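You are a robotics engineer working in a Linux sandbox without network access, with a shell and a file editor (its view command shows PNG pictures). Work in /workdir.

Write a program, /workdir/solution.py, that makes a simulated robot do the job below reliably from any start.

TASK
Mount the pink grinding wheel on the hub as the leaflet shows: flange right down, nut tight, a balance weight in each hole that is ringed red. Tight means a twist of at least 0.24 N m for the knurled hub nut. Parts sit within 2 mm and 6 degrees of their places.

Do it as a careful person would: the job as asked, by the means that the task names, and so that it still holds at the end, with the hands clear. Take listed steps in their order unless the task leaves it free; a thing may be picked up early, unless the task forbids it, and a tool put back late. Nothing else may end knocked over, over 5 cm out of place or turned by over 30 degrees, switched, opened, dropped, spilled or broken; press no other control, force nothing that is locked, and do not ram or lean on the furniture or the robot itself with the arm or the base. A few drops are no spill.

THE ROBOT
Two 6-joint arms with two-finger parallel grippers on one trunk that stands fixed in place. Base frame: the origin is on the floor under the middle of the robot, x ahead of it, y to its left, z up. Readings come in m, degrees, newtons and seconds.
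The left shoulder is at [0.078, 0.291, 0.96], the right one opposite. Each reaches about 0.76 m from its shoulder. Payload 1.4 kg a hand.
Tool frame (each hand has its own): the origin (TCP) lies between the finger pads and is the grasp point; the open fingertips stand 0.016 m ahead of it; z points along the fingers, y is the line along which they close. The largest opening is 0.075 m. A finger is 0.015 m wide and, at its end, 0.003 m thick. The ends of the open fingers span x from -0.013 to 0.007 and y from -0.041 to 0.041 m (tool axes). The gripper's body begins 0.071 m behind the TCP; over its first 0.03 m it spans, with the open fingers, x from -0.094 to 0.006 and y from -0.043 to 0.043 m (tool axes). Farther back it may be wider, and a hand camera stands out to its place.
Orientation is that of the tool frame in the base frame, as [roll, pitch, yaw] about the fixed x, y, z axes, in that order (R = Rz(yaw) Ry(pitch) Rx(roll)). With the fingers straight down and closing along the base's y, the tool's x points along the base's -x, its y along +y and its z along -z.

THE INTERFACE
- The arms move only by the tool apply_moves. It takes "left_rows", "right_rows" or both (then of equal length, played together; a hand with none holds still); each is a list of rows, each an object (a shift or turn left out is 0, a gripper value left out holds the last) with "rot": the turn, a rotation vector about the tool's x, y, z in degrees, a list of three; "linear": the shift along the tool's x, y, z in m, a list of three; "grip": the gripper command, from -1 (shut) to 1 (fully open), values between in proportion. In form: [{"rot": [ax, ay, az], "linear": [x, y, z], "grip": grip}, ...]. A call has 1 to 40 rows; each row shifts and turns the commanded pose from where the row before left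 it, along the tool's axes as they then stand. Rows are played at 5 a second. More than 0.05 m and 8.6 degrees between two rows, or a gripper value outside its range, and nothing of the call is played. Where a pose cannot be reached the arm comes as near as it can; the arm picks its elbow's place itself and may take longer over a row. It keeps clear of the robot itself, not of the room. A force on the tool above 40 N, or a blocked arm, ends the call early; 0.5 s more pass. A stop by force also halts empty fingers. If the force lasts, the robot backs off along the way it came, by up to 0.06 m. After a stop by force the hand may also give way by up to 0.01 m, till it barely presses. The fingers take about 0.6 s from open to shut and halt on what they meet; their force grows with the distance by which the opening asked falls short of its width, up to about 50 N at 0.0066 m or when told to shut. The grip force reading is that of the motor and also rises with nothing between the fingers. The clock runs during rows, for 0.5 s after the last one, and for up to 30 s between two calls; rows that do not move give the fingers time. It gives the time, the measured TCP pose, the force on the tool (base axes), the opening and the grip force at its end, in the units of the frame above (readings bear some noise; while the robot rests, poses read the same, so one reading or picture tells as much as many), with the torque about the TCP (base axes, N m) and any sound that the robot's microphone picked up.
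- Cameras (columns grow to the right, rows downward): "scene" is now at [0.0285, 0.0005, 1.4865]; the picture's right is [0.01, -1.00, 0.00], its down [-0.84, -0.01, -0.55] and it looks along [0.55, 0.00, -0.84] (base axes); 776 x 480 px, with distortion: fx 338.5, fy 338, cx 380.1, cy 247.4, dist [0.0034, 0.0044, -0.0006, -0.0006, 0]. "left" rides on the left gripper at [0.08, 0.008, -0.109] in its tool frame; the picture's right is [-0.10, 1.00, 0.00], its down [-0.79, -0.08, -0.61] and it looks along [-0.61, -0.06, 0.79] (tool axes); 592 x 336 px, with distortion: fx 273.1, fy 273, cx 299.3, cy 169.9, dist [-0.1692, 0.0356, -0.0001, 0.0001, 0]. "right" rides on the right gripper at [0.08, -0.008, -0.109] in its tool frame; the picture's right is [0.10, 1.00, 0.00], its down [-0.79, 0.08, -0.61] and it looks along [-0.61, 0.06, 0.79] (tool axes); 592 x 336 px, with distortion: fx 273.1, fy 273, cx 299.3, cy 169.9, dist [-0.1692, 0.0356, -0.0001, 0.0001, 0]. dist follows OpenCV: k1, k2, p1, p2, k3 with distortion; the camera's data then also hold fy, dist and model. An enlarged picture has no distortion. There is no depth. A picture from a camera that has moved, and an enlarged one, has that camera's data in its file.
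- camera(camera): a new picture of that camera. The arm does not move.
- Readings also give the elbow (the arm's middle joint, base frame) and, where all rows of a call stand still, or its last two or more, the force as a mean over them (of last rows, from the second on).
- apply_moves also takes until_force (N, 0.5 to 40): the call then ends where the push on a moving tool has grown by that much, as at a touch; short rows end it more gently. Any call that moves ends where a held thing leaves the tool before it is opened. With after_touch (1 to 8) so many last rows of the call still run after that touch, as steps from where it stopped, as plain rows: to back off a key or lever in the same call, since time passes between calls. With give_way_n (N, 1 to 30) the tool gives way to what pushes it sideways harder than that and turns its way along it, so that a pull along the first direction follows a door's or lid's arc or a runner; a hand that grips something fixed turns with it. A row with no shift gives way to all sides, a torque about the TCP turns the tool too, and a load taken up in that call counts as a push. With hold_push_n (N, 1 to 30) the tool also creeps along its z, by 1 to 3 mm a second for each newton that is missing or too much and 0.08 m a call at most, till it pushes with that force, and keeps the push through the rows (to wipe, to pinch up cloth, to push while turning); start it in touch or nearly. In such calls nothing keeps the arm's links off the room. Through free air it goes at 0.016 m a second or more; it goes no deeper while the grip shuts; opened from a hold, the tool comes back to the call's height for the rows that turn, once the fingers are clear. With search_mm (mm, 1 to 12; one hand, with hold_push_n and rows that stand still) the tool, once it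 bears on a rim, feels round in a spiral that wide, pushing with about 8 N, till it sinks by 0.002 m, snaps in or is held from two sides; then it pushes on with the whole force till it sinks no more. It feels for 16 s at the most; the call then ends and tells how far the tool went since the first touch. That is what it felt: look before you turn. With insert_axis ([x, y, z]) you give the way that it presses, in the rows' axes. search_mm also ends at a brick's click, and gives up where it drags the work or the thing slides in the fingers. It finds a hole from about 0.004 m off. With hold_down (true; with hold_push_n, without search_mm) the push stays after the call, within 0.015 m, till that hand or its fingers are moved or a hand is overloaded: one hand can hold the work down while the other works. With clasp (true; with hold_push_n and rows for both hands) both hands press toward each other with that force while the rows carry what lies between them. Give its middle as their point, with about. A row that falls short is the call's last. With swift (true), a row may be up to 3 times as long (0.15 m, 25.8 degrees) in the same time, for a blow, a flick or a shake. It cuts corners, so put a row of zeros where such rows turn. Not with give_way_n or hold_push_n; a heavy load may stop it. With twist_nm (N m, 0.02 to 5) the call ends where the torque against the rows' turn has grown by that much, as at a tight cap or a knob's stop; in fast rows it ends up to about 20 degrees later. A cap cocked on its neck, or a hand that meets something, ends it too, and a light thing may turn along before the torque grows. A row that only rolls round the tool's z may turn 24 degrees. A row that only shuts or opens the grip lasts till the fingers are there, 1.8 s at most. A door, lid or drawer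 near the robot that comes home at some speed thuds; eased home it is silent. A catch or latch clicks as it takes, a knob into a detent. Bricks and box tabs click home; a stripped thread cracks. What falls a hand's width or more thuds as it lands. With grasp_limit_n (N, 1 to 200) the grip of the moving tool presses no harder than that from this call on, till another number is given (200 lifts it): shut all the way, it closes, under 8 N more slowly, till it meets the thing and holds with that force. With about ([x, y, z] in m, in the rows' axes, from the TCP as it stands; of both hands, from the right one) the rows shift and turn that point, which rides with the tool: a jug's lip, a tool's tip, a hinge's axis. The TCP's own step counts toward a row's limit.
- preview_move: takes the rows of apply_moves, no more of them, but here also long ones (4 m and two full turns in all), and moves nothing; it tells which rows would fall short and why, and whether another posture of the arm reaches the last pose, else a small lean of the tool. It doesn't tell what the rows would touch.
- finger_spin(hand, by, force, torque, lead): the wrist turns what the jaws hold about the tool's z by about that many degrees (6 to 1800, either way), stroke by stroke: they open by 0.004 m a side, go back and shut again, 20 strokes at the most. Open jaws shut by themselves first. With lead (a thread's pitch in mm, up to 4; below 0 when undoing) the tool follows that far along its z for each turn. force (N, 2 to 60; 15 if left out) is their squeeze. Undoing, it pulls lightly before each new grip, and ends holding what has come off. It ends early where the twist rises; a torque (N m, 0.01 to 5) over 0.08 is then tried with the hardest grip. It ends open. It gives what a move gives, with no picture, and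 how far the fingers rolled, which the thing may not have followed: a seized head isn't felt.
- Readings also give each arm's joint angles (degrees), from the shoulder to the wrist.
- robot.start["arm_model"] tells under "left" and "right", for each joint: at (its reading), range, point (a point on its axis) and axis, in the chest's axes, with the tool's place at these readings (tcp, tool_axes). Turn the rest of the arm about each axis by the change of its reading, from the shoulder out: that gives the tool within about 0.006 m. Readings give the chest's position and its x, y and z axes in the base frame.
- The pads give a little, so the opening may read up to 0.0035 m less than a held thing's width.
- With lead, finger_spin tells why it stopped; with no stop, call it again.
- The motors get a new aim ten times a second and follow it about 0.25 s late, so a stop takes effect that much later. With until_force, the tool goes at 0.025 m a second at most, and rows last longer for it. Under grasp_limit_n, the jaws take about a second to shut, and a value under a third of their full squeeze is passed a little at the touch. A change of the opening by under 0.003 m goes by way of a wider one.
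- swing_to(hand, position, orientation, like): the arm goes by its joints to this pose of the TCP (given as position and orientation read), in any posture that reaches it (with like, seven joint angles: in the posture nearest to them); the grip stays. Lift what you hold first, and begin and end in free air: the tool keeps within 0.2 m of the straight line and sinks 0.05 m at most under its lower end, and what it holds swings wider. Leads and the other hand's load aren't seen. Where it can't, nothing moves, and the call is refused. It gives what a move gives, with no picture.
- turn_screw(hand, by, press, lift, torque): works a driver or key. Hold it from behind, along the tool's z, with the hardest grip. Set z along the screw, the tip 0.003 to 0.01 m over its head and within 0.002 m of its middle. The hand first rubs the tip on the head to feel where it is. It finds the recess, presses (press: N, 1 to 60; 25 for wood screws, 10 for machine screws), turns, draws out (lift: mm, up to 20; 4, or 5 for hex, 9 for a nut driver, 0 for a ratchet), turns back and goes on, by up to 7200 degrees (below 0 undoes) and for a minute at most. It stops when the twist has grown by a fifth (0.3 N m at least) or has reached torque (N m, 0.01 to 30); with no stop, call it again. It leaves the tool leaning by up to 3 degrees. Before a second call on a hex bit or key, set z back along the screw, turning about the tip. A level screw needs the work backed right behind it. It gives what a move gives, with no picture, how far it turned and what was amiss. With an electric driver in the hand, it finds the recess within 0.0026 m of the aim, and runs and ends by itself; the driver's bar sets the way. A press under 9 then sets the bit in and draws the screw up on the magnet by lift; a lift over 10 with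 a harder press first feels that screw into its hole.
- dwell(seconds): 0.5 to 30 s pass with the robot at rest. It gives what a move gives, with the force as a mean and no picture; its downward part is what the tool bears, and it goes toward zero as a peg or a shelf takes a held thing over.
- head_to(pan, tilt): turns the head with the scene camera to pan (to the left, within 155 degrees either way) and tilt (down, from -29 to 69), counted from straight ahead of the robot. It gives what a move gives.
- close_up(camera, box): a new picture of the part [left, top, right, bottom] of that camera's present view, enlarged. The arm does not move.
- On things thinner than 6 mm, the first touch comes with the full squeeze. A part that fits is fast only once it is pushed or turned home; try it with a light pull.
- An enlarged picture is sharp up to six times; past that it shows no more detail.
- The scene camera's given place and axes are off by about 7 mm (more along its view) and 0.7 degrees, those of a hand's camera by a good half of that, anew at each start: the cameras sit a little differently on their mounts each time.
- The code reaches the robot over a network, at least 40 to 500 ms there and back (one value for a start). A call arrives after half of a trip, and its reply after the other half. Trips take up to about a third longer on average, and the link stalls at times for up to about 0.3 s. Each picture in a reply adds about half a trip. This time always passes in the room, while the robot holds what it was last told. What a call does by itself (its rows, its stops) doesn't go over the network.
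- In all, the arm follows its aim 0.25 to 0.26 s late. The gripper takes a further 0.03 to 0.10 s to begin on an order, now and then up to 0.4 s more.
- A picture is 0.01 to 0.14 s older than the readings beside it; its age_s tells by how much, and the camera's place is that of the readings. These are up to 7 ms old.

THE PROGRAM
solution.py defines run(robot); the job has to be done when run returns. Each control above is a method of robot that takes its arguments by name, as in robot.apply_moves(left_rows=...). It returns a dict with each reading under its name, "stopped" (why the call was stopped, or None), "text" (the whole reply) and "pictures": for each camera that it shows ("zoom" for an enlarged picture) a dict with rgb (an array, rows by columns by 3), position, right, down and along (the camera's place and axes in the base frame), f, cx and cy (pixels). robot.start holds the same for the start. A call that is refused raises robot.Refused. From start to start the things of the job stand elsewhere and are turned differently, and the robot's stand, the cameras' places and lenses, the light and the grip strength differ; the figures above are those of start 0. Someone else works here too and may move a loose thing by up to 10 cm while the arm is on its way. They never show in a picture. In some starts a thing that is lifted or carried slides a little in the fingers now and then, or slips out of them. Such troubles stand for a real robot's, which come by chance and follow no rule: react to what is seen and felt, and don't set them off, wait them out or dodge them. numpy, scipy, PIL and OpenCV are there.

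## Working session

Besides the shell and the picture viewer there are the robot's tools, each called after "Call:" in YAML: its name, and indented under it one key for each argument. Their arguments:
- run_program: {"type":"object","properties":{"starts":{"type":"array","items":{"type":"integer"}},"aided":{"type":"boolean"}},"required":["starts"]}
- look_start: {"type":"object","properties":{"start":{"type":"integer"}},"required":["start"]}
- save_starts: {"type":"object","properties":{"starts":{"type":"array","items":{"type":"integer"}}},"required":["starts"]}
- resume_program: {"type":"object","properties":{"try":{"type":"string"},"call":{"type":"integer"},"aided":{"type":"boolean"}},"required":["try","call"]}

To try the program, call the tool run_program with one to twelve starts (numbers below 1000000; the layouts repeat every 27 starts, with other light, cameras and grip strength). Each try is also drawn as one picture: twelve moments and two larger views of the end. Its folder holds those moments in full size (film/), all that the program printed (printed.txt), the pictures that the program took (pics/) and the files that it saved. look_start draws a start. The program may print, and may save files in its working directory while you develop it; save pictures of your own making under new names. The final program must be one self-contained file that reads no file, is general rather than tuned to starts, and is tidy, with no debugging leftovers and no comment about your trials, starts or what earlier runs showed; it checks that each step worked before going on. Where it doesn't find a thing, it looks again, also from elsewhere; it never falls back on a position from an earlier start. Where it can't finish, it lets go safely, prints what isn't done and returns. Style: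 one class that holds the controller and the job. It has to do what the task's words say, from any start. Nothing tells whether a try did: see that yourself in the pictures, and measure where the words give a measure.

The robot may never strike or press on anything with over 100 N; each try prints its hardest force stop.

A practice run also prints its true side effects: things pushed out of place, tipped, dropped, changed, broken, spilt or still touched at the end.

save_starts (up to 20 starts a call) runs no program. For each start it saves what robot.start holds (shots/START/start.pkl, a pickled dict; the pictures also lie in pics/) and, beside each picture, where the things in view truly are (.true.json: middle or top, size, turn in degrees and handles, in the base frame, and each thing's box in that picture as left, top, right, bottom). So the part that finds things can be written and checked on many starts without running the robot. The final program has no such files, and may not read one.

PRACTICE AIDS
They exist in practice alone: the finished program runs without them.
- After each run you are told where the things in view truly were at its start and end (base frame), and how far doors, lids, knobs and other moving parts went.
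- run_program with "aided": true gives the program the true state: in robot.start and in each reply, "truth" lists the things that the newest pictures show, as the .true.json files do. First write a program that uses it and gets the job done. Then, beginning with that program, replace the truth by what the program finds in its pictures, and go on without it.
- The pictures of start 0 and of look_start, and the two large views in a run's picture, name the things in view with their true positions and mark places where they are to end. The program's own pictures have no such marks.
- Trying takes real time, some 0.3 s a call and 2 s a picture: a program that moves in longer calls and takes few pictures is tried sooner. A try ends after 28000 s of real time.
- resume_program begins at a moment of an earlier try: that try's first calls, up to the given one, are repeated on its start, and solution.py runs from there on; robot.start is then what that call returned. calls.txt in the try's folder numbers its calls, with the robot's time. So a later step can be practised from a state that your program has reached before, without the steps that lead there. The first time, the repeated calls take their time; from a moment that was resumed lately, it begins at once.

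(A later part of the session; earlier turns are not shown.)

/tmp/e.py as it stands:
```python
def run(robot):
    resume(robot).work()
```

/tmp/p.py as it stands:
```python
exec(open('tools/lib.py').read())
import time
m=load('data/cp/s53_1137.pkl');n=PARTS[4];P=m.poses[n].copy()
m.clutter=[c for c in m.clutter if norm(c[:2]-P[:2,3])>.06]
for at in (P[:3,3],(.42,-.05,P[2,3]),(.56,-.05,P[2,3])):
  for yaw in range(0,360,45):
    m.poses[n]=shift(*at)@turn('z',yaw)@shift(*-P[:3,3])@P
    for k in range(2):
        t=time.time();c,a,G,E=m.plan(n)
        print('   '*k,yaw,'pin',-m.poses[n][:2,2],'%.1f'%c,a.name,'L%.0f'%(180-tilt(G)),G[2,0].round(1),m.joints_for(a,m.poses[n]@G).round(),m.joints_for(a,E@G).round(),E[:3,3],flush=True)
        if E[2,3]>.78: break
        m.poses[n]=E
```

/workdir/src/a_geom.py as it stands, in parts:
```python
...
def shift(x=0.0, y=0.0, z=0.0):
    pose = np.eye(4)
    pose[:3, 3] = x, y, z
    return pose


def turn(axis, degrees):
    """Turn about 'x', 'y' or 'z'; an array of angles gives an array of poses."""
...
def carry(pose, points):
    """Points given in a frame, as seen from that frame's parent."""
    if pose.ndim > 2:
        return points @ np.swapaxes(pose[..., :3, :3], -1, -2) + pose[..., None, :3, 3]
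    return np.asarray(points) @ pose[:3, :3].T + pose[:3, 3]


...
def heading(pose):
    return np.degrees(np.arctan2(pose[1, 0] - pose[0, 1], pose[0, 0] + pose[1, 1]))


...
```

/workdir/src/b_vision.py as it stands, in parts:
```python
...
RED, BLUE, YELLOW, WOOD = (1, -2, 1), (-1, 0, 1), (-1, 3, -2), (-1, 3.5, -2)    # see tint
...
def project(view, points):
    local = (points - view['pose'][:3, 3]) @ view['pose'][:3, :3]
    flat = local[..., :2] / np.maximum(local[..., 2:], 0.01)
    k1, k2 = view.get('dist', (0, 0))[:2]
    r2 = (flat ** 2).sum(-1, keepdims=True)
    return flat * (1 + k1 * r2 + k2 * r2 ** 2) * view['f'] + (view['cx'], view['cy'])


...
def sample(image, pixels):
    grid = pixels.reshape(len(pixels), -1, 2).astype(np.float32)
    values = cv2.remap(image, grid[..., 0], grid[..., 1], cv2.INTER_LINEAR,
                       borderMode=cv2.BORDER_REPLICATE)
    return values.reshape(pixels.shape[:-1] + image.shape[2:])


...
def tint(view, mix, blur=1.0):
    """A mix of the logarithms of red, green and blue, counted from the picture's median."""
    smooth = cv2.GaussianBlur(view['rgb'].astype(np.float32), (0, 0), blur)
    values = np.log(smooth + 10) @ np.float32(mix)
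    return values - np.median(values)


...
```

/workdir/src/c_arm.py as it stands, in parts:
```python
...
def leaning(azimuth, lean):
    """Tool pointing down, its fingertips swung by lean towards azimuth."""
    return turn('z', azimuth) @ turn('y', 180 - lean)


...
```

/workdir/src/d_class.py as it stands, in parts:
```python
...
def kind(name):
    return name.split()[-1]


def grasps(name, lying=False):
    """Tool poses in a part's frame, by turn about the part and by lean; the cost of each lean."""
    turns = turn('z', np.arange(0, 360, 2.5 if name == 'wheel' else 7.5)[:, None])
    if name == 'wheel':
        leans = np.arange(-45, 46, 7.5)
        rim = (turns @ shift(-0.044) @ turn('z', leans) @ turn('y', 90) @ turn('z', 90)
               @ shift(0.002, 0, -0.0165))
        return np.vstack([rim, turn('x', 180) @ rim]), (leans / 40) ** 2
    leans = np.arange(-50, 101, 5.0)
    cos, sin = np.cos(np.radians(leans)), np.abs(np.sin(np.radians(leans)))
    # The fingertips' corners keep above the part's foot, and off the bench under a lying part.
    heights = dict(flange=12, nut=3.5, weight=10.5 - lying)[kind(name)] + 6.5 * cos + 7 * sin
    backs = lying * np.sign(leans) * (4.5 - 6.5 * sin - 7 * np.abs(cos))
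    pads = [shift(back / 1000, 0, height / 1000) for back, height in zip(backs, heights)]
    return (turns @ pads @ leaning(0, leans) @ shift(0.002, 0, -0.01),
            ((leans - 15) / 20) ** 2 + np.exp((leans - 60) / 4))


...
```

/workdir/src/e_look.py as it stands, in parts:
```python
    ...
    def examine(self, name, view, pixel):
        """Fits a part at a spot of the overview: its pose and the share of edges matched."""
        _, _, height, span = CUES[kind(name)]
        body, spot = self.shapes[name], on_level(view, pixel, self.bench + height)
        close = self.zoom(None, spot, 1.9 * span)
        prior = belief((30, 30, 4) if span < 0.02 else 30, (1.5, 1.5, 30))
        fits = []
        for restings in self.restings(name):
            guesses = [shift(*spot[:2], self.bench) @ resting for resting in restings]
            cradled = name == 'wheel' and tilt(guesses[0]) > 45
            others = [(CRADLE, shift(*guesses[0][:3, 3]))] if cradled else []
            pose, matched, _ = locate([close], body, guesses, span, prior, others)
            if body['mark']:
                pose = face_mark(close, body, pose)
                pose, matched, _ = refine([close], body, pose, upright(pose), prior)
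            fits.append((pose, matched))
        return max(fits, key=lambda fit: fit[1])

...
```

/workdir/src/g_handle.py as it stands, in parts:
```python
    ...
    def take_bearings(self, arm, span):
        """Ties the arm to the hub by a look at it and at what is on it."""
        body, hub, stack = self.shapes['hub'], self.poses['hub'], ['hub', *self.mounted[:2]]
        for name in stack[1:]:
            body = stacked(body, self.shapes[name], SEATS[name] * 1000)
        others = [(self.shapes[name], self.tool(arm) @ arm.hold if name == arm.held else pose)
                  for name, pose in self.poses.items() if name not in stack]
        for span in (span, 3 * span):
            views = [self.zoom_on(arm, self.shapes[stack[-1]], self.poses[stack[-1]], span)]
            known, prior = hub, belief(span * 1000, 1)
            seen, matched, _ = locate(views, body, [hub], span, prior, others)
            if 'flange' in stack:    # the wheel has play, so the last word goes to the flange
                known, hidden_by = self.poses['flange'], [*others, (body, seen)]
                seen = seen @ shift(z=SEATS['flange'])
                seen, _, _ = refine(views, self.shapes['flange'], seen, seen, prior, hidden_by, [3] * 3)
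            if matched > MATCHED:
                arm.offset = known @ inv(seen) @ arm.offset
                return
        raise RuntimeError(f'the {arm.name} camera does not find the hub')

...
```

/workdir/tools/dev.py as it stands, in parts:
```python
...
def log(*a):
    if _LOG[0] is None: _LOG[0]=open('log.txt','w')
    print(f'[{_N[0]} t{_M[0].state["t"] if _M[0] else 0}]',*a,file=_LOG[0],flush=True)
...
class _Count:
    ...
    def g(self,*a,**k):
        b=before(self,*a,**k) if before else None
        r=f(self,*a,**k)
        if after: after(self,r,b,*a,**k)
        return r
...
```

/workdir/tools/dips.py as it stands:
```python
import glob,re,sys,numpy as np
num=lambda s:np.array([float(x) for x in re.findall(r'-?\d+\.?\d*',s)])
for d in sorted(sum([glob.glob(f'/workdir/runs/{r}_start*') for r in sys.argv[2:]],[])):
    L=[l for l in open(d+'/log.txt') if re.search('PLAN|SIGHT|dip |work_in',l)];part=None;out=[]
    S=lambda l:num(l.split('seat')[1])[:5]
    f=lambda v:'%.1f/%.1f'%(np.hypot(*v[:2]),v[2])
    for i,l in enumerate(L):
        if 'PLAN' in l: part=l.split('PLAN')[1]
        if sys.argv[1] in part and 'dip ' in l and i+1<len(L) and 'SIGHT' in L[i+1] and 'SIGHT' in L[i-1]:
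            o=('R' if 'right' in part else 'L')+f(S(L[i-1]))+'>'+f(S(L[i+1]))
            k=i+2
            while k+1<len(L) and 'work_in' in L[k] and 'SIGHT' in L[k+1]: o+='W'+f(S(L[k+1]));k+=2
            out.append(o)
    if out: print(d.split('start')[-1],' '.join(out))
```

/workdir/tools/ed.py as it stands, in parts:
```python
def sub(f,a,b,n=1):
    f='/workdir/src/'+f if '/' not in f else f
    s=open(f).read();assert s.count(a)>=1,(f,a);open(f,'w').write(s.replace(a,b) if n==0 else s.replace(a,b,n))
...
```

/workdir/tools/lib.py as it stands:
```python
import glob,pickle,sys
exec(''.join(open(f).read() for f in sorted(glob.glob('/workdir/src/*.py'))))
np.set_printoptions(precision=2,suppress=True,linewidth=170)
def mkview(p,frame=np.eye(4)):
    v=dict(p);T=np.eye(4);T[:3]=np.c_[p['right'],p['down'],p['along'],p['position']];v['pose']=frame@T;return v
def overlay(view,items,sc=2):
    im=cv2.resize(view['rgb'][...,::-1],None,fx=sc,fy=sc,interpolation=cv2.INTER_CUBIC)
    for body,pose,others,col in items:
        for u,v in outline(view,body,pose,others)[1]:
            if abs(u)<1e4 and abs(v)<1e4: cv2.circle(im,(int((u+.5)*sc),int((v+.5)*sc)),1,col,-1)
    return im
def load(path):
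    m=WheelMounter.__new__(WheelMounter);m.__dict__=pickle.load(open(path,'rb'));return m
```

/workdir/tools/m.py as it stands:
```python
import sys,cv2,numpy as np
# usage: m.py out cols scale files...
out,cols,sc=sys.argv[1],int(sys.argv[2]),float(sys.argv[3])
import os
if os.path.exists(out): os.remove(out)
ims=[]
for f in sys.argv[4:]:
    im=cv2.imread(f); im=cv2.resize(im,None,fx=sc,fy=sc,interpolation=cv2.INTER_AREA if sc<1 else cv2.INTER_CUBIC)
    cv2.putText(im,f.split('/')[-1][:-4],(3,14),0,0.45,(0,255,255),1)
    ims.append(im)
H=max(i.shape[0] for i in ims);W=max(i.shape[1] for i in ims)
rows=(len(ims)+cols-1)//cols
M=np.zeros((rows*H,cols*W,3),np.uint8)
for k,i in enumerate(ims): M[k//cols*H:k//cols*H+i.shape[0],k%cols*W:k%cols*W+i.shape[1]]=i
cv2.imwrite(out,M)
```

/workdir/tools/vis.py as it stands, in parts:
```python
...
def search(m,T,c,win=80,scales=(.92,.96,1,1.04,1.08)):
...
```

View /tmp/a.png

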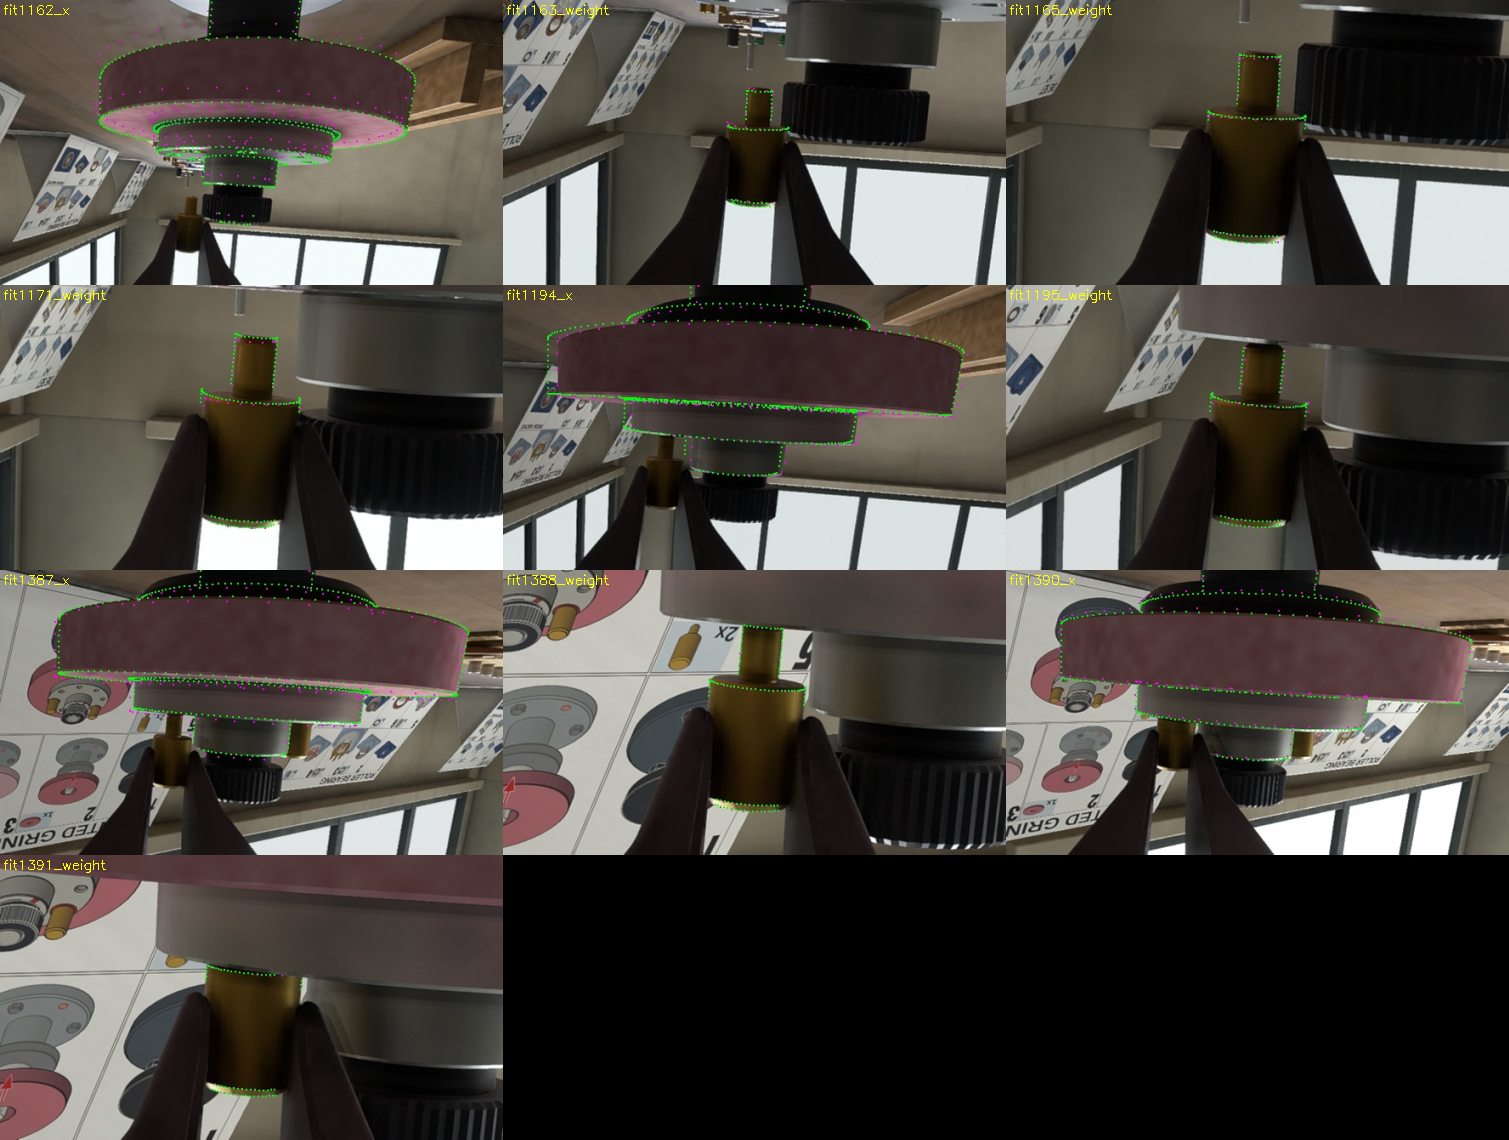

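```bash
cd /workdir; d=runs/047_start53; sed -n '/^\[140[0-9] /,/^\[1416 /p' $d/log.txt | grep 'fit weight' | sed 's/  */ /g' | cut -c1-120; sed -n '/^\[148[0-9] /p' $d/log.txt | grep 'fit weight' | sed 's/  */ /g' | cut -c1-120; grep -h 'fit weight.*tilt [89][0-9]' runs/038_start4/log.txt runs/042_start53/log.txt | awk '$6>0.45{printf "%s ",$6}'; python3 tools/m.py /tmp/a.png 2 0.8 $d/fit1413_weight.jpg $d/fit1483_weight.jpg
```

```text
[1402 t1693.5] fit weight q 0.32 d [-2.8 3.5 -3.1 -0. -0. 0. ] at [587.5 92.1 814.9] tilt 1.0
[1403 t1693.5] fit weight q 0.38 d [ 8.8 -7.3 0.3 0.5 0.7 0.2] at [445.4 177.4 734.2] tilt 0.8
[1403 t1693.5] fit weight q 0.40 d [ 11.9 2.2 0.6 -0.1 -0.5 -20.3] at [434.6 186.9 740.5] tilt 89.5
[1404 t1693.5] fit weight q 0.26 d [15.4 0.3 0.2 -0.5 -0.1 -0.8] at [500.3 -61.7 734.1] tilt 0.5
[1404 t1693.5] fit weight q 0.43 d [ 20.9 -17.4 0.2 -0.3 0.3 87.8] at [491.8 -79.3 740.1] tilt 90.4
[1405 t1693.5] fit weight q 0.29 d [-8.9 5.4 0.1 -0.1 0.2 -0.1] at [395. 191.8 734.1] tilt 0.2
[1405 t1693.5] fit weight q 0.35 d [ 4.5 20.5 0.1 0.2 0.2 -100.6] at [394.4 206.9 740. ] tilt 90.2
[1406 t1693.5] fit weight q 0.33 d [ 3.7 3.4 0.4 -0.5 0.6 0.3] at [460.8 312.9 734.3] tilt 0.8
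[1406 t1693.5] fit weight q 0.40 d [ 10.1 4.2 0. 0.3 0.3 -98.9] at [453.2 313.7 739.9] tilt 90.3
[1407 t1693.5] fit weight q 0.31 d [-3.7 -2.6 -0.3 0. -0. -0. ] at [421.1 310.7 733.6] tilt 0.0
[1407 t1693.5] fit weight q 0.30 d [ 25.3 -19.2 -0.4 -0.2 0.2 77.5] at [436.1 294.1 739.5] tilt 90.2
[1412 t1697.4] fit weight q 0.23 d [ 2.3 0.6 0.2 -0. -0. 0. ] at [593. 89.6 818.1] tilt 1.0
[1413 t1697.4] fit weight q 0.45 d [ 7.9 -7.6 0.1 0.2 0.4 0.3] at [440.9 180.5 734. ] tilt 0.5
[1413 t1697.4] fit weight q 0.49 d [10.8 -4. 0.2 0. 0. -3.4] at [429.8 184. 740.2] tilt 90.0
[1416 t1705.4] fit weight q 0.37 d [-11.2 -14.8 2.3 -0.1 -1.6 -2.6] at [418.6 169.2 742.5] tilt 88.4
[1482 t1764.9] fit weight q 0.35 d [-4.4 3.4 -1.4 -0. -0. 0. ] at [586.1 92.2 816.5] tilt 1.0
[1483 t1764.9] fit weight q 0.27 d [15.6 0.5 0.1 -0.4 -0.3 -0.5] at [500.6 -61.3 734. ] tilt 0.5
[1483 t1764.9] fit weight q 0.46 d [ 20.9 -17.5 0.4 -0.5 0.4 88.6] at [491.9 -79.3 740.3] tilt 90.6
[1486 t1775.6] fit weight q 0.30 d [-4.2 -1.1 14.8 0. 0. 0.6] at [487.6 -80.4 755.1] tilt 90.6
0.62 0.79 0.83 0.83 0.84 0.86 0.88 0.87 0.87 0.88 0.86 0.86 0.85 0.88 0.86 0.87 0.88 0.85 0.88 0.86 0.85 0.84 0.85 0.87 0.61 0.70 0.83 0.83 0.85 0.85 0.87 0.86 0.86 0.86 0.88 0.86 0.87 0.86 0.88 0.85 0.87 0.87 0.85 0.85 0.85 0.89 0.85 0.86 0.55 0.63 0.84 0.83 0.86 0.86 0.84 0.86 0.88 0.86 0.87 0.85 0.84 0.87 0.86 0.87 0.86 0.84 0.87 0.87 0.85 0.85 0.55 0.65 0.85 0.81 0.79 0.83 0.86 0.86 0.87 0.87 0.84 0.87 0.85 0.84 0.83 0.85 0.84 0.87 0.86 0.86 0.87 0.85 0.85 0.83 0.60 0.68 0.84 0.82 0.82 0.84 0.86 0.86 0.87 0.87 0.88 0.87 0.83 0.86 0.84 0.83 0.85 0.85 0.86 0.85 0.84 0.85 0.85 0.86 0.86 0.61 0.59 0.61 0.75 0.85 0.83 0.86 0.88 0.86 0.85 0.85 0.85 0.85 0.83 0.87 0.85 0.85 0.84 0.86 0.88 0.86 0.87 0.85 0.86 0.86 0.88 0.60 0.76 0.85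 0.83 0.85 0.85 0.85 0.88 0.87 0.85 0.86 0.83 0.85 0.86 0.85 0.85 0.85 0.83 0.86 0.85 0.83 0.84 0.84 0.85 0.84 0.84 0.86 0.56 0.71 0.85 0.84 0.86 0.85 0.85 0.86 0.86 0.85 0.85 0.82 0.85 0.86 0.86 0.84 0.83 0.84 0.83 0.85 0.85 0.84 0.86 0.84 0.60 0.68 0.85 0.85 0.87 0.86 0.86 0.85 0.86 0.84 0.87 0.86 0.87 0.85 0.85 0.87 0.86 0.85 0.85 0.85 0.88 0.86 0.86 0.85 0.56 0.65 0.83 0.83 0.87 0.85 0.86 0.85 0.86 0.85 0.85 0.85 0.85 0.83 0.86 0.86 0.84 0.85 0.87 0.86 0.87 0.87 0.85 0.84 0.69 0.75 0.81 0.89 0.86 0.86 0.87 0.88 0.88 0.86 0.83 0.85 0.85 0.87 0.85 0.87 0.86 0.84 0.87 0.86 0.83 0.86 0.85 0.64 0.72 0.77 0.82 0.82 0.81 0.83 0.78 0.80 0.84 0.83 0.81 0.82 0.82 0.82 0.81 0.83 0.80 0.82 0.80 0.79 0.79 0.81 0.69 0.67 0.75 0.88 0.89 0.87 0.88 0.87 0.87 0.85 0.85 0.87 0.88 0.88 0.85 0.87 0.86 0.87 0.88 0.87 0.87 0.89 0.89 0.65 0.54 0.78 0.79 0.85 0.86 0.85 0.85 0.87 0.88 0.88 0.87 0.86 0.85 0.84 0.84 0.86 0.85 0.84 0.87 0.86 0.87 0.85 0.86 0.66 0.66 0.75 0.78 0.86 0.88 0.88 0.89 0.87 0.89 0.86 0.89 0.86 0.86 0.87 0.88 0.87 0.87 0.88 0.87 0.87 0.88 0.87 0.86 0.61 0.65 0.78 0.77 0.86 0.87 0.81 0.82 0.82 0.87 0.85 0.87 0.82 0.83 0.85 0.87 0.84 0.83 0.87 0.88 0.85 0.84 0.85 0.86 0.63 0.65 0.77 0.84 0.86 0.88 0.87 0.88 0.87 0.89 0.88 0.88 0.88 0.88 0.87 0.88 0.87 0.87 0.88 0.87 0.88 0.86 0.88 0.47 0.47 
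```

View /tmp/a.png

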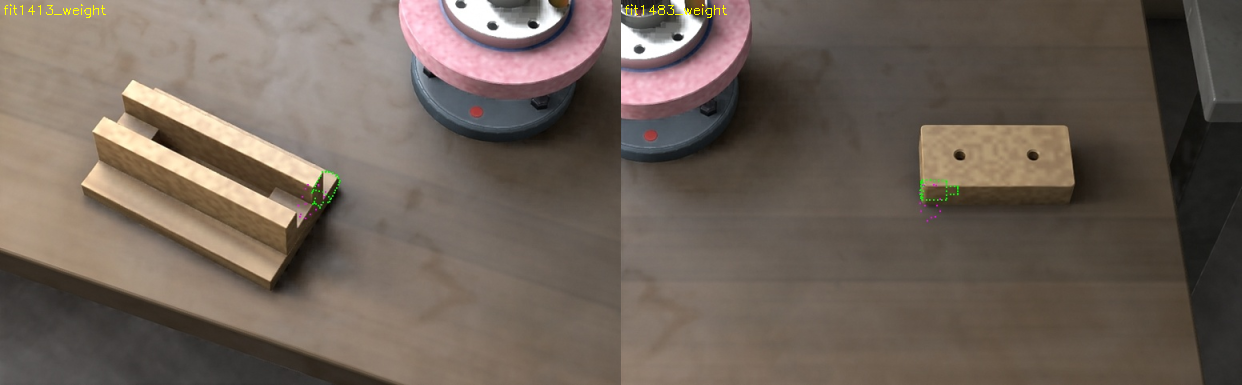

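```bash
cd /workdir; cat > /tmp/q.py <<'E'
exec(open('tools/lib.py').read())
import re,os
Q={}
for d in sorted(glob.glob('runs/03[689]_start*')+glob.glob('runs/04[27]_start*')):
    L=open(d+'/log.txt').read().split('\n');ins=False
    for i,l in enumerate(L):
        if 'SURVEY' in l: ins=True
        if re.search('CALIBRATE|PLAN|SCREW',l): ins=False
        r=re.match(r'\[(\d+) .*fit (\w+) q ([\d.]+)',l)
        if ins and r and 'INSPECT' not in L[i+1] and float(r[3])>.42 and not(d.endswith('038_start2') or d.endswith('038_start8')):
            y=0
            f=f'{d}/fit{int(r[1]):04d}_{r[2]}.jpg'
            if r[2]=='weight' and os.path.exists(f):
                im=cv2.imread(f)[...,::-1].copy()
                t=tint(dict(rgb=cv2.medianBlur(im,11)),(1,1,-2));y=t[200:280,348:428].max()
            Q.setdefault(r[2],[]).append((float(r[3]),round(float(y),2),d[5:]+'#'+r[1]))
for k,v in Q.items(): print(k,len(v),*['%.2f/%.1f/%s'%x for x in sorted(v)[:(30 if k=='weight' else 6)]])
print(sorted((y,q,n) for q,y,n in Q['weight'] if q>.55)[:8])
E
python3 /tmp/q.py | sed 's/_start/:/g'
```

```text
hub 38 0.73/0.0/042:30#6 0.74/0.0/038:4#7 0.74/0.0/042:53#7 0.75/0.0/042:39#7 0.75/0.0/042:49#7 0.76/0.0/038:15#7
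wheel 40 0.79/0.0/038:15#9 0.81/0.0/038:23#9 0.83/0.0/036:10#8 0.83/0.0/042:49#9 0.84/0.0/038:4#9 0.84/0.0/038:6#9
flange 98 0.63/0.0/042:35#79 0.66/0.0/038:15#82 0.72/0.0/036:10#138 0.73/0.0/042:29#124 0.74/0.0/038:9#137 0.74/0.0/042:51#166
nut 129 0.58/0.0/042:48#201 0.59/0.0/036:5#120 0.59/0.0/036:5#226 0.59/0.0/042:48#11 0.59/0.0/042:51#167 0.60/0.0/038:9#102
weight 522 0.43/0.9/047:53#1494 0.43/0.9/047:53#1404 0.43/1.0/042:53#2840 0.43/1.2/042:53#2819 0.43/1.4/047:53#1465 0.43/1.9/038:7#98 0.43/2.0/042:29#805 0.43/2.1/038:21#126 0.43/2.1/042:29#563 0.43/2.1/042:29#89 0.43/2.2/036:0#568 0.43/2.2/042:48#13 0.43/2.3/042:48#110 0.43/2.4/042:48#564 0.44/1.1/047:53#1453 0.44/1.8/036:10#106 0.44/2.1/042:48#53 0.44/2.1/038:21#87 0.45/1.0/047:53#1473 0.45/1.2/047:53#1525 0.45/1.2/047:53#1413 0.45/1.8/036:10#551 0.45/1.8/036:10#277 0.45/1.8/042:29#1066 0.45/1.8/042:35#114 0.45/2.0/038:21#12 0.45/2.0/038:21#308 0.45/2.1/038:21#561 0.45/2.1/042:48#514 0.45/2.1/042:29#275
[(1.44, 0.72, '036:13#459'), (1.45, 0.69, '036:13#261'), (1.46, 0.71, '036:13#196'), (1.47, 0.7, '036:13#84'), (1.49, 0.72, '036:13#509'), (1.5, 0.7, '036:13#11'), (1.53, 0.72, '036:14#279'), (1.53, 0.73, '036:14#12')]
```

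```bash
cd /workdir; cat >> /tmp/q.py <<'E'
print('LOW',*['%.2f/%.1f/%s'%x for x in sorted(Q['weight']) if .47<x[0]<.6])
E
python3 /tmp/q.py | sed 's/_start/:/g' | grep LOW; grep -n "exp((leans" src/d_class.py; grep -n "heading(arm.offset" src/*.py
```

```text
LOW 0.48/1.7/036:10#615 0.48/1.7/036:10#141 0.48/1.8/036:10#323 0.48/1.8/038:7#13 0.48/1.9/038:7#134 0.48/1.9/042:35#266 0.48/2.1/042:29#126 0.48/2.1/042:48#513 0.48/2.1/038:6#382 0.48/2.2/038:21#309 0.48/2.2/038:6#100 0.48/2.2/038:6#163 0.48/2.3/038:6#454 0.48/2.3/039:21#13 0.48/2.3/038:6#222 0.49/1.2/047:53#1413 0.49/1.7/036:10#107 0.49/1.7/036:10#324 0.49/1.8/036:10#278 0.49/1.9/042:35#334 0.49/2.1/038:21#352 0.49/2.1/039:2#12 0.49/2.1/038:21#562 0.49/2.2/038:21#88 0.50/1.2/047:53#1525 0.50/1.7/036:10#552 0.50/1.8/038:7#262 0.50/1.8/038:7#633 0.50/2.0/042:35#12 0.51/2.0/038:21#632 0.51/2.1/038:21#127 0.51/2.2/038:21#13 0.52/2.1/038:6#13 0.53/1.0/047:53#1545 0.53/1.1/047:53#1453 0.54/1.3/047:53#1504 0.55/1.9/038:4#1022 0.55/2.1/038:4#887 0.56/1.8/038:4#1658 0.56/1.9/038:4#1939 0.59/1.8/038:4#1360
52:            ((leans - 15) / 20) ** 2 + np.exp((leans - 60) / 4))
```

```bash
cd /workdir; cat > /tmp/q.py <<'E'
exec(open('tools/lib.py').read())
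import re,os
T,F=[],[]
for d in sorted(glob.glob('runs/03[689]_start*')+glob.glob('runs/04[27]_start*')):
    L=open(d+'/log.txt').read().split('\n');ins=False;best={}
    for i,l in enumerate(L):
        if 'SURVEY' in l: ins=True
        if re.search('CALIBRATE|PLAN|SCREW',l): ins=False
        r=re.match(r'\[(\d+) .*fit weight q ([\d.]+)',l)
        if ins and r and 'INSPECT' not in L[i+1]: best[int(r[1])]=max(best.get(int(r[1]),0),float(r[2]))
    for n,q in best.items():
        f=f'{d}/fit{n:04d}_weight.jpg'
        if not os.path.exists(f): continue
        im=cv2.imread(f)[...,::-1].copy();g=np.argwhere(im[...,1].astype(int)-np.maximum(im[...,0],im[...,2])>60)
        if len(g)<10: continue
        v,u=((g.min(0)+g.max(0))/2).astype(int)
        y=tint(dict(rgb=cv2.medianBlur(im,7)),YELLOW,3)[v,u]
        (T if q>.545 else F).append((round(float(y),2),q,d[5:]))
print('true',len(T),sorted(T)[:8]);print('false',len(F),sorted(F)[-12:])
E
python3 /tmp/q.py | sed 's/_start/:/g'
```

```text
true 472 [(-0.04, 0.6, '042:30'), (-0.02, 0.63, '042:30'), (0.55, 0.7, '038:12'), (0.76, 0.77, '042:39'), (0.78, 0.77, '042:39'), (0.78, 0.77, '042:39'), (0.98, 0.69, '042:53'), (0.98, 0.77, '042:51')]
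false 57 [(0.25, 0.33, '047:53'), (0.25, 0.42, '047:53'), (0.26, 0.43, '047:53'), (0.27, 0.43, '047:53'), (0.28, 0.33, '047:53'), (0.3, 0.31, '047:53'), (0.31, 0.17, '047:53'), (0.34, 0.35, '047:53'), (0.37, 0.28, '042:53'), (0.4, 0.35, '042:53'), (0.4, 0.35, '047:53'), (0.45, 0.28, '047:53')]
```

```bash
cd /workdir; python3 - <<'E'
exec(open('tools/ed.py').read())
sub('src/e_look.py','''            fits.append((pose, matched))
''','''            if kind(name) == 'weight':    # a wooden corner has such an outline, but is less yellow
                yellow = sample(tint(close, YELLOW, 3), project(close, carry(pose, [(0, 0, 0.015)])))
                matched *= np.clip(yellow[0] / 0.7, 0, 1)
            fits.append((pose, matched))
''')
sub('src/d_class.py','''    return (turns @ pads @ leaning(0, leans) @ shift(0.002, 0, -0.01),
            ((leans - 15) / 20) ** 2 + np.exp((leans - 60) / 4))
''','''    blind = np.exp((leans - 50) / 2) * (name != 'flange')    # the camera sinks to the holes' level
    return turns @ pads @ leaning(0, leans) @ shift(0.002, 0, -0.01), ((leans - 15) / 20) ** 2 + blind
''')
sub('src/g_handle.py','''        body, hub, stack = self.shapes['hub'], self.poses['hub'], ['hub', *self.mounted[:2]]
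''','''        body, hub, stack = self.shapes['hub'], self.poses['hub'], ['hub', *self.mounted[:2]]
        # The turn about the hub doesn't always show; this keeps it from drifting.
        arm.offset = hub @ turn('z', -heading(arm.offset) / 5) @ inv(hub) @ arm.offset
''')
E
python3 /tmp/p.py | sed 's/  */ /g' | cut -c1-130;  tools/build.sh dev /tmp/e.py
```

```text
 0 pin [-0.7 -0.72] 29.1 right L70 -0.9 [ 30. 57. 78. 64. 7. -18.] [ 45. 52. 89. 48. 19. -65.] [ 0.4 -0.11 0.74]
 0 pin [ 0.31 -0.95] 12.6 right L50 -0.8 [ 50. 66. 72. 66. 35. -54.] [ 32. 60. 57. 18. -21. -22.] [0.59 0.09 0.81]
 45 pin [ 0.02 -1. ] 12.8 right L50 -0.8 [ 46. 63. 80. 68. 29. -41.] [ 32. 60. 57. 18. -21. -22.] [0.59 0.09 0.81]
 90 pin [ 0.72 -0.7 ] 13.0 right L50 -0.8 [ 55. 42. 125. 19. 41. -82.] [ 32. 60. 57. 18. -21. -22.] [0.59 0.09 0.81]
 135 pin [1. 0.02] 32.2 left L75 -1.0 [-69. 67. 56. 51. -14. 112.] [-40. 65. 60. 67. -8. 31.] [0.41 0.1 0.74]
 135 pin [-0.31 0.95] 13.2 right L50 -0.8 [ 32. 60. 84. 25. -37. 104.] [ 32. 60. 57. 18. -21. -22.] [0.59 0.09 0.81]
 180 pin [0.7 0.72] 31.0 right L50 0.8 [ 15. 20. 156. -32. -18. -28.] [ 33. 43. 103. 22. -37. -75.] [0.38 0.01 0.74]
 180 pin [-0.31 0.95] 12.9 right L50 -0.8 [ 23. 51. 103. 22. -38. 93.] [ 32. 60. 57. 18. -21. -22.] [0.59 0.09 0.81]
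 225 pin [-0.02 1. ] 12.9 right L50 -0.8 [ -6. 42. 126. 18. -38. 77.] [ 32. 60. 57. 18. -21. -22.] [0.59 0.09 0.81]
 270 pin [-0.72 0.7 ] 12.7 right L50 -0.8 [ 3. 63. 80. 67. -26. 36.] [ 32. 60. 57. 18. -21. -22.] [0.59 0.09 0.81]
 315 pin [-1. -0.02] 29.1 right L70 -0.9 [18. 57. 78. 64. -4. 13.] [ 45. 52. 89. 48. 19. -65.] [ 0.4 -0.11 0.74]
 315 pin [ 0.31 -0.95] 12.6 right L50 -0.8 [ 50. 66. 72. 66. 35. -54.] [ 32. 60. 57. 18. -21. -22.] [0.59 0.09 0.81]
 0 pin [-0.7 -0.72] 30.5 left L80 -1.0 [-36. 68. 53. 60. 10. -81.] [-36. 62. 65. 61. -6. 37.] [0.43 0.12 0.74]
 0 pin [-0.31 0.95] 13.3 right L50 -0.8 [ 32. 66. 70. 33. -37. 105.] [ 32. 60. 57. 18. -21. -22.] [0.59 0.09 0.81]
 45 pin [ 0.02 -1. ] 23.0 left L50 0.8 [-37. 46. 100. 6. 31. 45.] [-40. 73. 41. 61. -49. 97.] [0.59 0.09 0.81]
 90 pin [ 0.72 -0.7 ] 13.0 right L50 -0.8 [ 58. 59. 85. 45. 41. -78.] [ 32. 60. 57. 18. -21. -22.] [0.59 0.09 0.81]
 135 pin [1. 0.02] 22.1 left L40 0.6 [-59. 46. 105. -4. -41. -47.] [-38. 61. 58. 49. -38. 108.] [0.59 0.09 0.81]
 180 pin [0.7 0.72] 30.5 left L80 -1.0 [-56. 69. 49. 62. -10. 78.] [-36. 62. 65. 61. -6. 37.] [0.43 0.12 0.74]
 180 pin [-0.31 0.95] 13.3 right L50 -0.8 [ 32. 66. 70. 33. -37. 105.] [ 32. 60. 57. 18. -21. -22.] [0.59 0.09 0.81]
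 225 pin [-0.02 1. ] 13.4 right L50 -0.8 [ 13. 47. 114. 10. -38. 102.] [ 32. 60. 57. 18. -21. -22.] [0.59 0.09 0.81]
 270 pin [-0.72 0.7 ] 29.8 right L65 -0.9 [ 20. 65. 65. 63. -21. 58.] [ 55. 59. 76. 45. 26. -93.] [0.45 0. 0.74]
 270 pin [ 0.81 -0.59] 12.9 right L50 -0.8 [ 59. 65. 73. 46. 41. -87.] [ 32. 60. 57. 18. -21. -22.] [0.59 0.09 0.81]
 315 pin [-1. -0.02] 30.6 right L85 -1.0 [31. 64. 59. 62. -1. 26.] [ 48. 56. 75. 49. 6. -100.] [0.45 0. 0.74]
 315 pin [ 0.81 -0.59] 12.9 right L50 -0.8 [ 59. 65. 73. 46. 41. -87.] [ 32. 60. 57. 18. -21. -22.] [0.59 0.09 0.81]
 0 pin [-0.7 -0.72] 839.7 left L40 0.6 [-22. 80. 43. 41. 62. 126.] [-38. 61. 58. 49. -38. 108.] [0.59 0.09 0.81]
 45 pin [ 0.02 -1. ] 57.8 right L100 -1.0 [ 31. 74. 37. 58. -4. -64.] [ 41. 51. 83. 41. -10. -106.] [0.45 0. 0.74]
 45 pin [ 0.81 -0.59] 12.9 right L50 -0.8 [ 59. 65. 73. 46. 41. -87.] [ 32. 60. 57. 18. -21. -22.] [0.59 0.09 0.81]
 90 pin [ 0.72 -0.7 ] 13.3 right L50 -0.8 [ 45. 78. 46. 55. 41. -95.] [ 32. 60. 57. 18. -21. -22.] [0.59 0.09 0.81]
 135 pin [1. 0.02] 32.1 left L40 0.6 [-44. 58. 83. -6. -28. -36.] [-38. 61. 58. 49. -38. 108.] [0.59 0.09 0.81]
 180 pin [0.7 0.72] 60.3 right L50 0.8 [ 21. 51. 92. 3. -21. -19.] [51. 50. 90. 29. 41. 82.] [0.45 0. 0.74]
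 180 pin [ 0.81 -0.59] 12.9 right L50 -0.8 [ 59. 65. 73. 46. 41. -87.] [ 32. 60. 57. 18. -21. -22.] [0.59 0.09 0.81]
 225 pin [-0.02 1. ] 29.0 right L55 -0.8 [ 11. 69. 60. 44. -33. 99.] [ 30. 60. 60. 13. -30. -27.] [0.59 0.09 0.81]
 270 pin [-0.72 0.7 ] 50.0 right L100 -1.0 [24. 73. 40. 57. 8. 64.] [ 43. 67. 50. 72. -7. -105.] [0.45 0. 0.74]
 270 pin [ 0.81 -0.59] 12.9 right L50 -0.8 [ 59. 65. 73. 46. 41. -87.] [ 32. 60. 57. 18. -21. -22.] [0.59 0.09 0.81]
 315 pin [-1. -0.02] 206.2 right L100 -1.0 [ 19. 76. 37. 50. -16. 20.] [ 51. 56. 77. 33. 22. 119.] [0.43 0.12 0.74]
 315 pin [-0.31 0.95] 13.3 right L50 -0.8 [ 32. 66. 70. 33. -37. 105.] [ 32. 60. 57. 18. -21. -22.] [0.59 0.09 0.81]
```

Call:
resume_program:
  try: "042_start53"
  call: 1137

```text
start 53: the program ran to its end; ended at 1964 s after 438 calls; force stops 1, the hardest at 40 N; side effects: none; picture: runs/049_start53/film.png
truly, at the start (base frame, m): pink grinding wheel middle [0.412, 0.234, 0.814], turned -100.0 degrees; wheel flange middle [0.606, -0.024, 0.751], turned -9.0 degrees; balance weight middle [0.456, -0.044, 0.751], turned 53.0 degrees; balance weight middle [0.404, -0.109, 0.751], turned -25.0 degrees; knurled hub nut middle [0.421, 0.035, 0.748], turned 109.0 degrees; wheel cradle middle [0.412, 0.234, 0.762], turned -100.0 degrees; small beech block middle [0.492, -0.11, 0.751], turned -90.0 degrees
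truly, at the end (base frame, m): pink grinding wheel middle [0.552, 0.099, 0.81], turned 68.0 degrees; wheel flange middle [0.552, 0.1, 0.829], turned -89.0 degrees; balance weight middle [0.552, 0.131, 0.832], turned 10.0 degrees; balance weight middle [0.574, 0.079, 0.832], turned 93.0 degrees; knurled hub nut middle [0.552, 0.1, 0.848], turned 53.0 degrees
While mounting the second weight: the second weight is not where it was.
While mounting the second weight: the second weight does not go on.
Done: wheel, flange, nut and both weights are mounted.
```

```bash
cd /workdir; cp -r src backup/src_049; python3 tools/dips.py weight 049; grep -hE 'PLAN|PROBLEM|settle|STOP|TEXT|SET_DOWN|RELEASE' runs/049*/log.txt | sed 's/  */ /g' | cut -c1-170; ls runs/049_start53/cp*
```

```text
53 R1.3/12.3>2.2/7.2W6.3/6.9 R0.4/10.4>0.8/6.8W3.7/7.1 R0.4/10.0>0.1/6.4W0.8/5.7W0.3/6.0 R1.3/11.8>3.3/7.2W9.6/7.1 R1.4/12.9>1.7/7.2W8.1/7.1 R1.2/12.0>0.5/7.5W1.1/-0.2
[1143 t1406.6] PLAN second weight 29.5 right lean 70 [ 30. 57. 78. 64. 7. -18.] [ 45. 52. 89. 48. 19. -65.] [ 404.78 -114.98 739.92]
[1151 t1422.4] settle 3 calls, left [ 1.8 0.6 2.1 0.4 0.4 -0.4]
[1155 t1426.8] settle 3 calls, left [ 0.8 0.6 -0.1 0.2 -0. -0.8]
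[1157 t1430.9] SET_DOWN ['right']
[1161 t1451.0] RELEASE ['right']
[1172 t1463.7] PLAN second weight 16.4 right lean 50 [ 49. 67. 70. 66. 35. -55.] [ 32. 60. 57. 18. -21. -22.] [590.51 88.79 814.48]
[1178 t1478.6] settle 1 calls, left [ 0.5 1.7 -1.7 0.4 0.1 0.2]
[1188 t1489.9] PROBLEM the second weight is not where it was
[1197 t1501.7] PLAN second weight 16.1 right lean 50 [ 47. 71. 62. 73. 33. -50.] [ 32. 60. 57. 18. -21. -22.] [590.51 88.8 814.48]
[1209 t1522.7] settle 7 calls, left [-1.4 1.6 0.8 -0.1 1. 0.2]
[1244 t1562.0] TEXT apply_moves ['stopped in row 6 (right hand): the force on the tool passed its limit at 40 N (the readings are from after the stop); the commanded pose
[1244 t1564.0] STOPPED at [ 45.4 67.7 67.3 70.4 31.3 -51.7] F [-0.7, -1.1, 0.3] rows 7 [[68.5, 65.5, 70.9], [68.5, 65.5, 70.9], [68.5, 65.5, 70.9]]
[1251 t1571.8] settle 41 calls, left [-4.2 6.3 -1.8 -0.4 -2.7 2.2]
[1316 t1638.0] settle 59 calls, left [ 0.3 -0.8 -1.8 0.7 -0.2 -1.8]
[1370 t1691.3] settle 47 calls, left [ 0.6 0.1 0.1 -1.1 -1.9 -1.7]
[1424 t1746.6] settle 47 calls, left [ 0.5 0.2 0.5 1.8 -0.9 0.4]
[1454 t1786.0] settle 20 calls, left [-0.1 -0.4 -1.3 1.3 -0.2 -0.7]
[1484 t1818.5] settle 23 calls, left [-0.5 -0. -2.4 0.9 -1. -0.3]
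[1491 t1833.5] PROBLEM the second weight does not go on
[1491 t1833.5] SET_DOWN ['right']
[1495 t1857.5] RELEASE ['right']
[1506 t1870.4] PLAN second weight 14.7 right lean 50 [ 46. 69. 66. 70. 34. -52.] [ 32. 60. 56. 18. -22. -23.] [590.74 89.03 814.47]
[1512 t1885.7] settle 1 calls, left [-0.1 -1.2 -3.4 -0.2 -0.5 -0.3]
[1522 t1896.3] settle 9 calls, left [ 0.6 -0.3 -1.1 -1. -0.7 0.7]
[1558 t1935.5] settle 29 calls, left [-0.4 -0.1 -1.5 1.2 -0.1 -0.4]
[1565 t1949.7] RELEASE ['right']
runs/049_start53/cp1143_second.pkl
runs/049_start53/cp1172_second.pkl
runs/049_start53/cp1197_second.pkl
runs/049_start53/cp1506_second.pkl
```

```bash
cd /workdir; d=runs/049_start53; sed -n '/^\[1178 /,/^\[1188 .*PROB/p' $d/log.txt | sed 's/  */ /g' | cut -c1-125; echo; sed -n '/^\[1210 /,/^\[1226 /p' $d/log.txt | sed 's/  */ /g' | cut -c1-125;  python3 tools/m.py /tmp/a.png 4 0.65 $(ls $d/fit11{80,82,84,86,88}_weight.jpg $d/fit12{11,15,25}_weight.jpg)
```

```text
[1178 t1478.6] fit weight q 0.84 d [ 0.5 0.3 0.2 -0.1 -0. 0. ] at [ 415.1 -117.6 738.7] tilt 90.2
[1178 t1478.6] settle 1 calls, left [ 0.5 1.7 -1.7 0.4 0.1 0.2]
[1179 t1481.3] follow r 1 [ 51. 66. 73. 68. 36. -54.] err [ 1.03 -0.38 1.19 2.48 1.46 0.43] bias [-0.6 0.6 -1.3 -0.1 -0.6 0.1
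[1180 t1481.3] fit weight q 0.85 d [ 1.9 -5.9 -1.1 -0.2 -0.1 -4.1] at [ 416.5 -123.8 737.5] tilt 90.3
[1181 t1483.5] follow r 1 [ 49. 65. 73. 66. 34. -55.] err [ 0.44 -0.48 0.22 1.74 -1.06 -0.87] bias [-0.7 0.6 -1.3 -0.5 -0.3 0
[1182 t1483.5] fit weight q 0.84 d [-0. -2.6 -0.2 -0.1 -0.1 -7.1] at [ 414.6 -120.6 738.4] tilt 90.3
[1183 t1485.7] follow r 1 [ 49. 65. 73. 66. 34. -55.] err [ 0.58 -0.51 -0.16 1.59 -0.98 -0.19] bias [-0.8 0.6 -1.3 -0.7 -0.1 
[1184 t1485.7] fit weight q 0.83 d [-0.1 -0.3 0.3 -0.2 -0.1 -7.2] at [ 414.6 -118.3 738.9] tilt 90.4
[1185 t1487.8] follow r 1 [ 49. 65. 73. 66. 34. -55.] err [ 0.58 -0.57 0.05 1.21 -0.83 -0.21] bias [-0.9 0.7 -1.3 -0.9 0. 0.1
[1186 t1487.8] fit weight q 0.82 d [-0. -0.2 -0. -0.3 -0.1 -7.1] at [ 414.6 -118.2 738.5] tilt 90.5
[1187 t1489.9] follow r 1 [ 49. 65. 73. 66. 34. -56.] err [ 0.52 -0.5 -0.11 1.17 -0.79 -0.37] bias [-0.9 0.7 -1.3 -1. 0.1 0.1
[1188 t1489.9] fit weight q 0.35 d [ 1.2 0.3 0.5 -0.1 -0. -3.3] at [ 415.8 -117.6 739. ] tilt 90.2
[1188 t1489.9] PROBLEM the second weight is not where it was

[1210 t1525.4] follow r 1 [ 49. 69. 66. 74. 34. -49.] err [ 1.19 -0.45 1.37 2.03 1.06 0.17] bias [-0.7 0.6 -1.3 0.6 -0.5 0.3]
[1211 t1525.4] fit weight q 0.87 d [ 1.6 -5.7 -0.9 -0.3 -0.1 -0.6] at [ 418. -132.5 737.9] tilt 90.4
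[1212 t1527.5] follow r 1 [ 47. 69. 66. 73. 32. -50.] err [ 0.37 -0.26 -0.24 1.88 -1.45 -0.56] bias [-0.8 0.6 -1.3 0.2 -0. 0.
[1213 t1527.5] fit weight q 0.83 d [-0.7 -1.9 0.5 -0.4 -0.1 -4.1] at [ 415.7 -128.7 739.3] tilt 90.4
[1214 t1529.8] tap [-0.54 0.47 0. -1.11 1.13 0. ] got [-0.1 -0.32 0.49 -0.6 0.23 -0.24]
[1215 t1529.8] fit weight q 0.83 d [ 0.1 -0. 0.3 -0.4 -0.1 -4.1] at [ 416.5 -126.8 739.2] tilt 90.5
[1216 t1532.2] tap [-0.43 0.46 0. -0.93 0.92 0. ] got [-0.19 -0.03 0.1 -0.28 -0.06 -0.19]
[1217 t1532.2] fit weight q 0.83 d [ 0. 0.2 -0.4 -0.4 -0.1 -4. ] at [ 416.4 -126.6 738.4] tilt 90.4
[1218 t1534.5] tap [-0.23 0.46 0. -0.82 0.92 0. ] got [-0.47 0.03 -0.14 0.03 -0.05 -0.3 ]
[1219 t1534.5] fit weight q 0.83 d [ 0.2 -0.4 0.4 -0.4 -0.1 -4. ] at [ 416.6 -127.2 739.2] tilt 90.4
[1220 t1536.8] tap [ 0. 0.31 0. -0.65 0.43 0. ] got [ 0.01 -0.16 0.27 -0.32 0.07 -0.29]
[1221 t1536.8] fit weight q 0.83 d [ 0.1 0. 0.4 -0.4 -0.1 -4. ] at [ 416.5 -126.7 739.2] tilt 90.4
[1222 t1539.1] tap [-0.21 0. 0. -0.56 -0.31 0. ] got [-1.23 -0.04 0.15 -0.22 0.1 -0.21]
[1223 t1539.1] fit weight q 0.78 d [-0.3 0.5 0.4 0.4 0.1 -4.1] at [ 416.1 -126.3 739.2] tilt 89.6
[1224 t1541.4] tap [ 1.18 0. 0. -0.36 -0.23 0. ] got [ 0.07 -0.1 0.22 -0.24 -0.3 -0.28]
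[1225 t1541.4] fit weight q 0.81 d [-0.2 -0.2 -0.5 0.3 0.1 -4.1] at [ 416.2 -127. 738.4] tilt 89.8
[1226 t1543.8] tap [ 1.11 0. 0. -0.29 0. 0. ] got [-0.06 -0.06 0.1 -0.2 0.14 -0.21]
```

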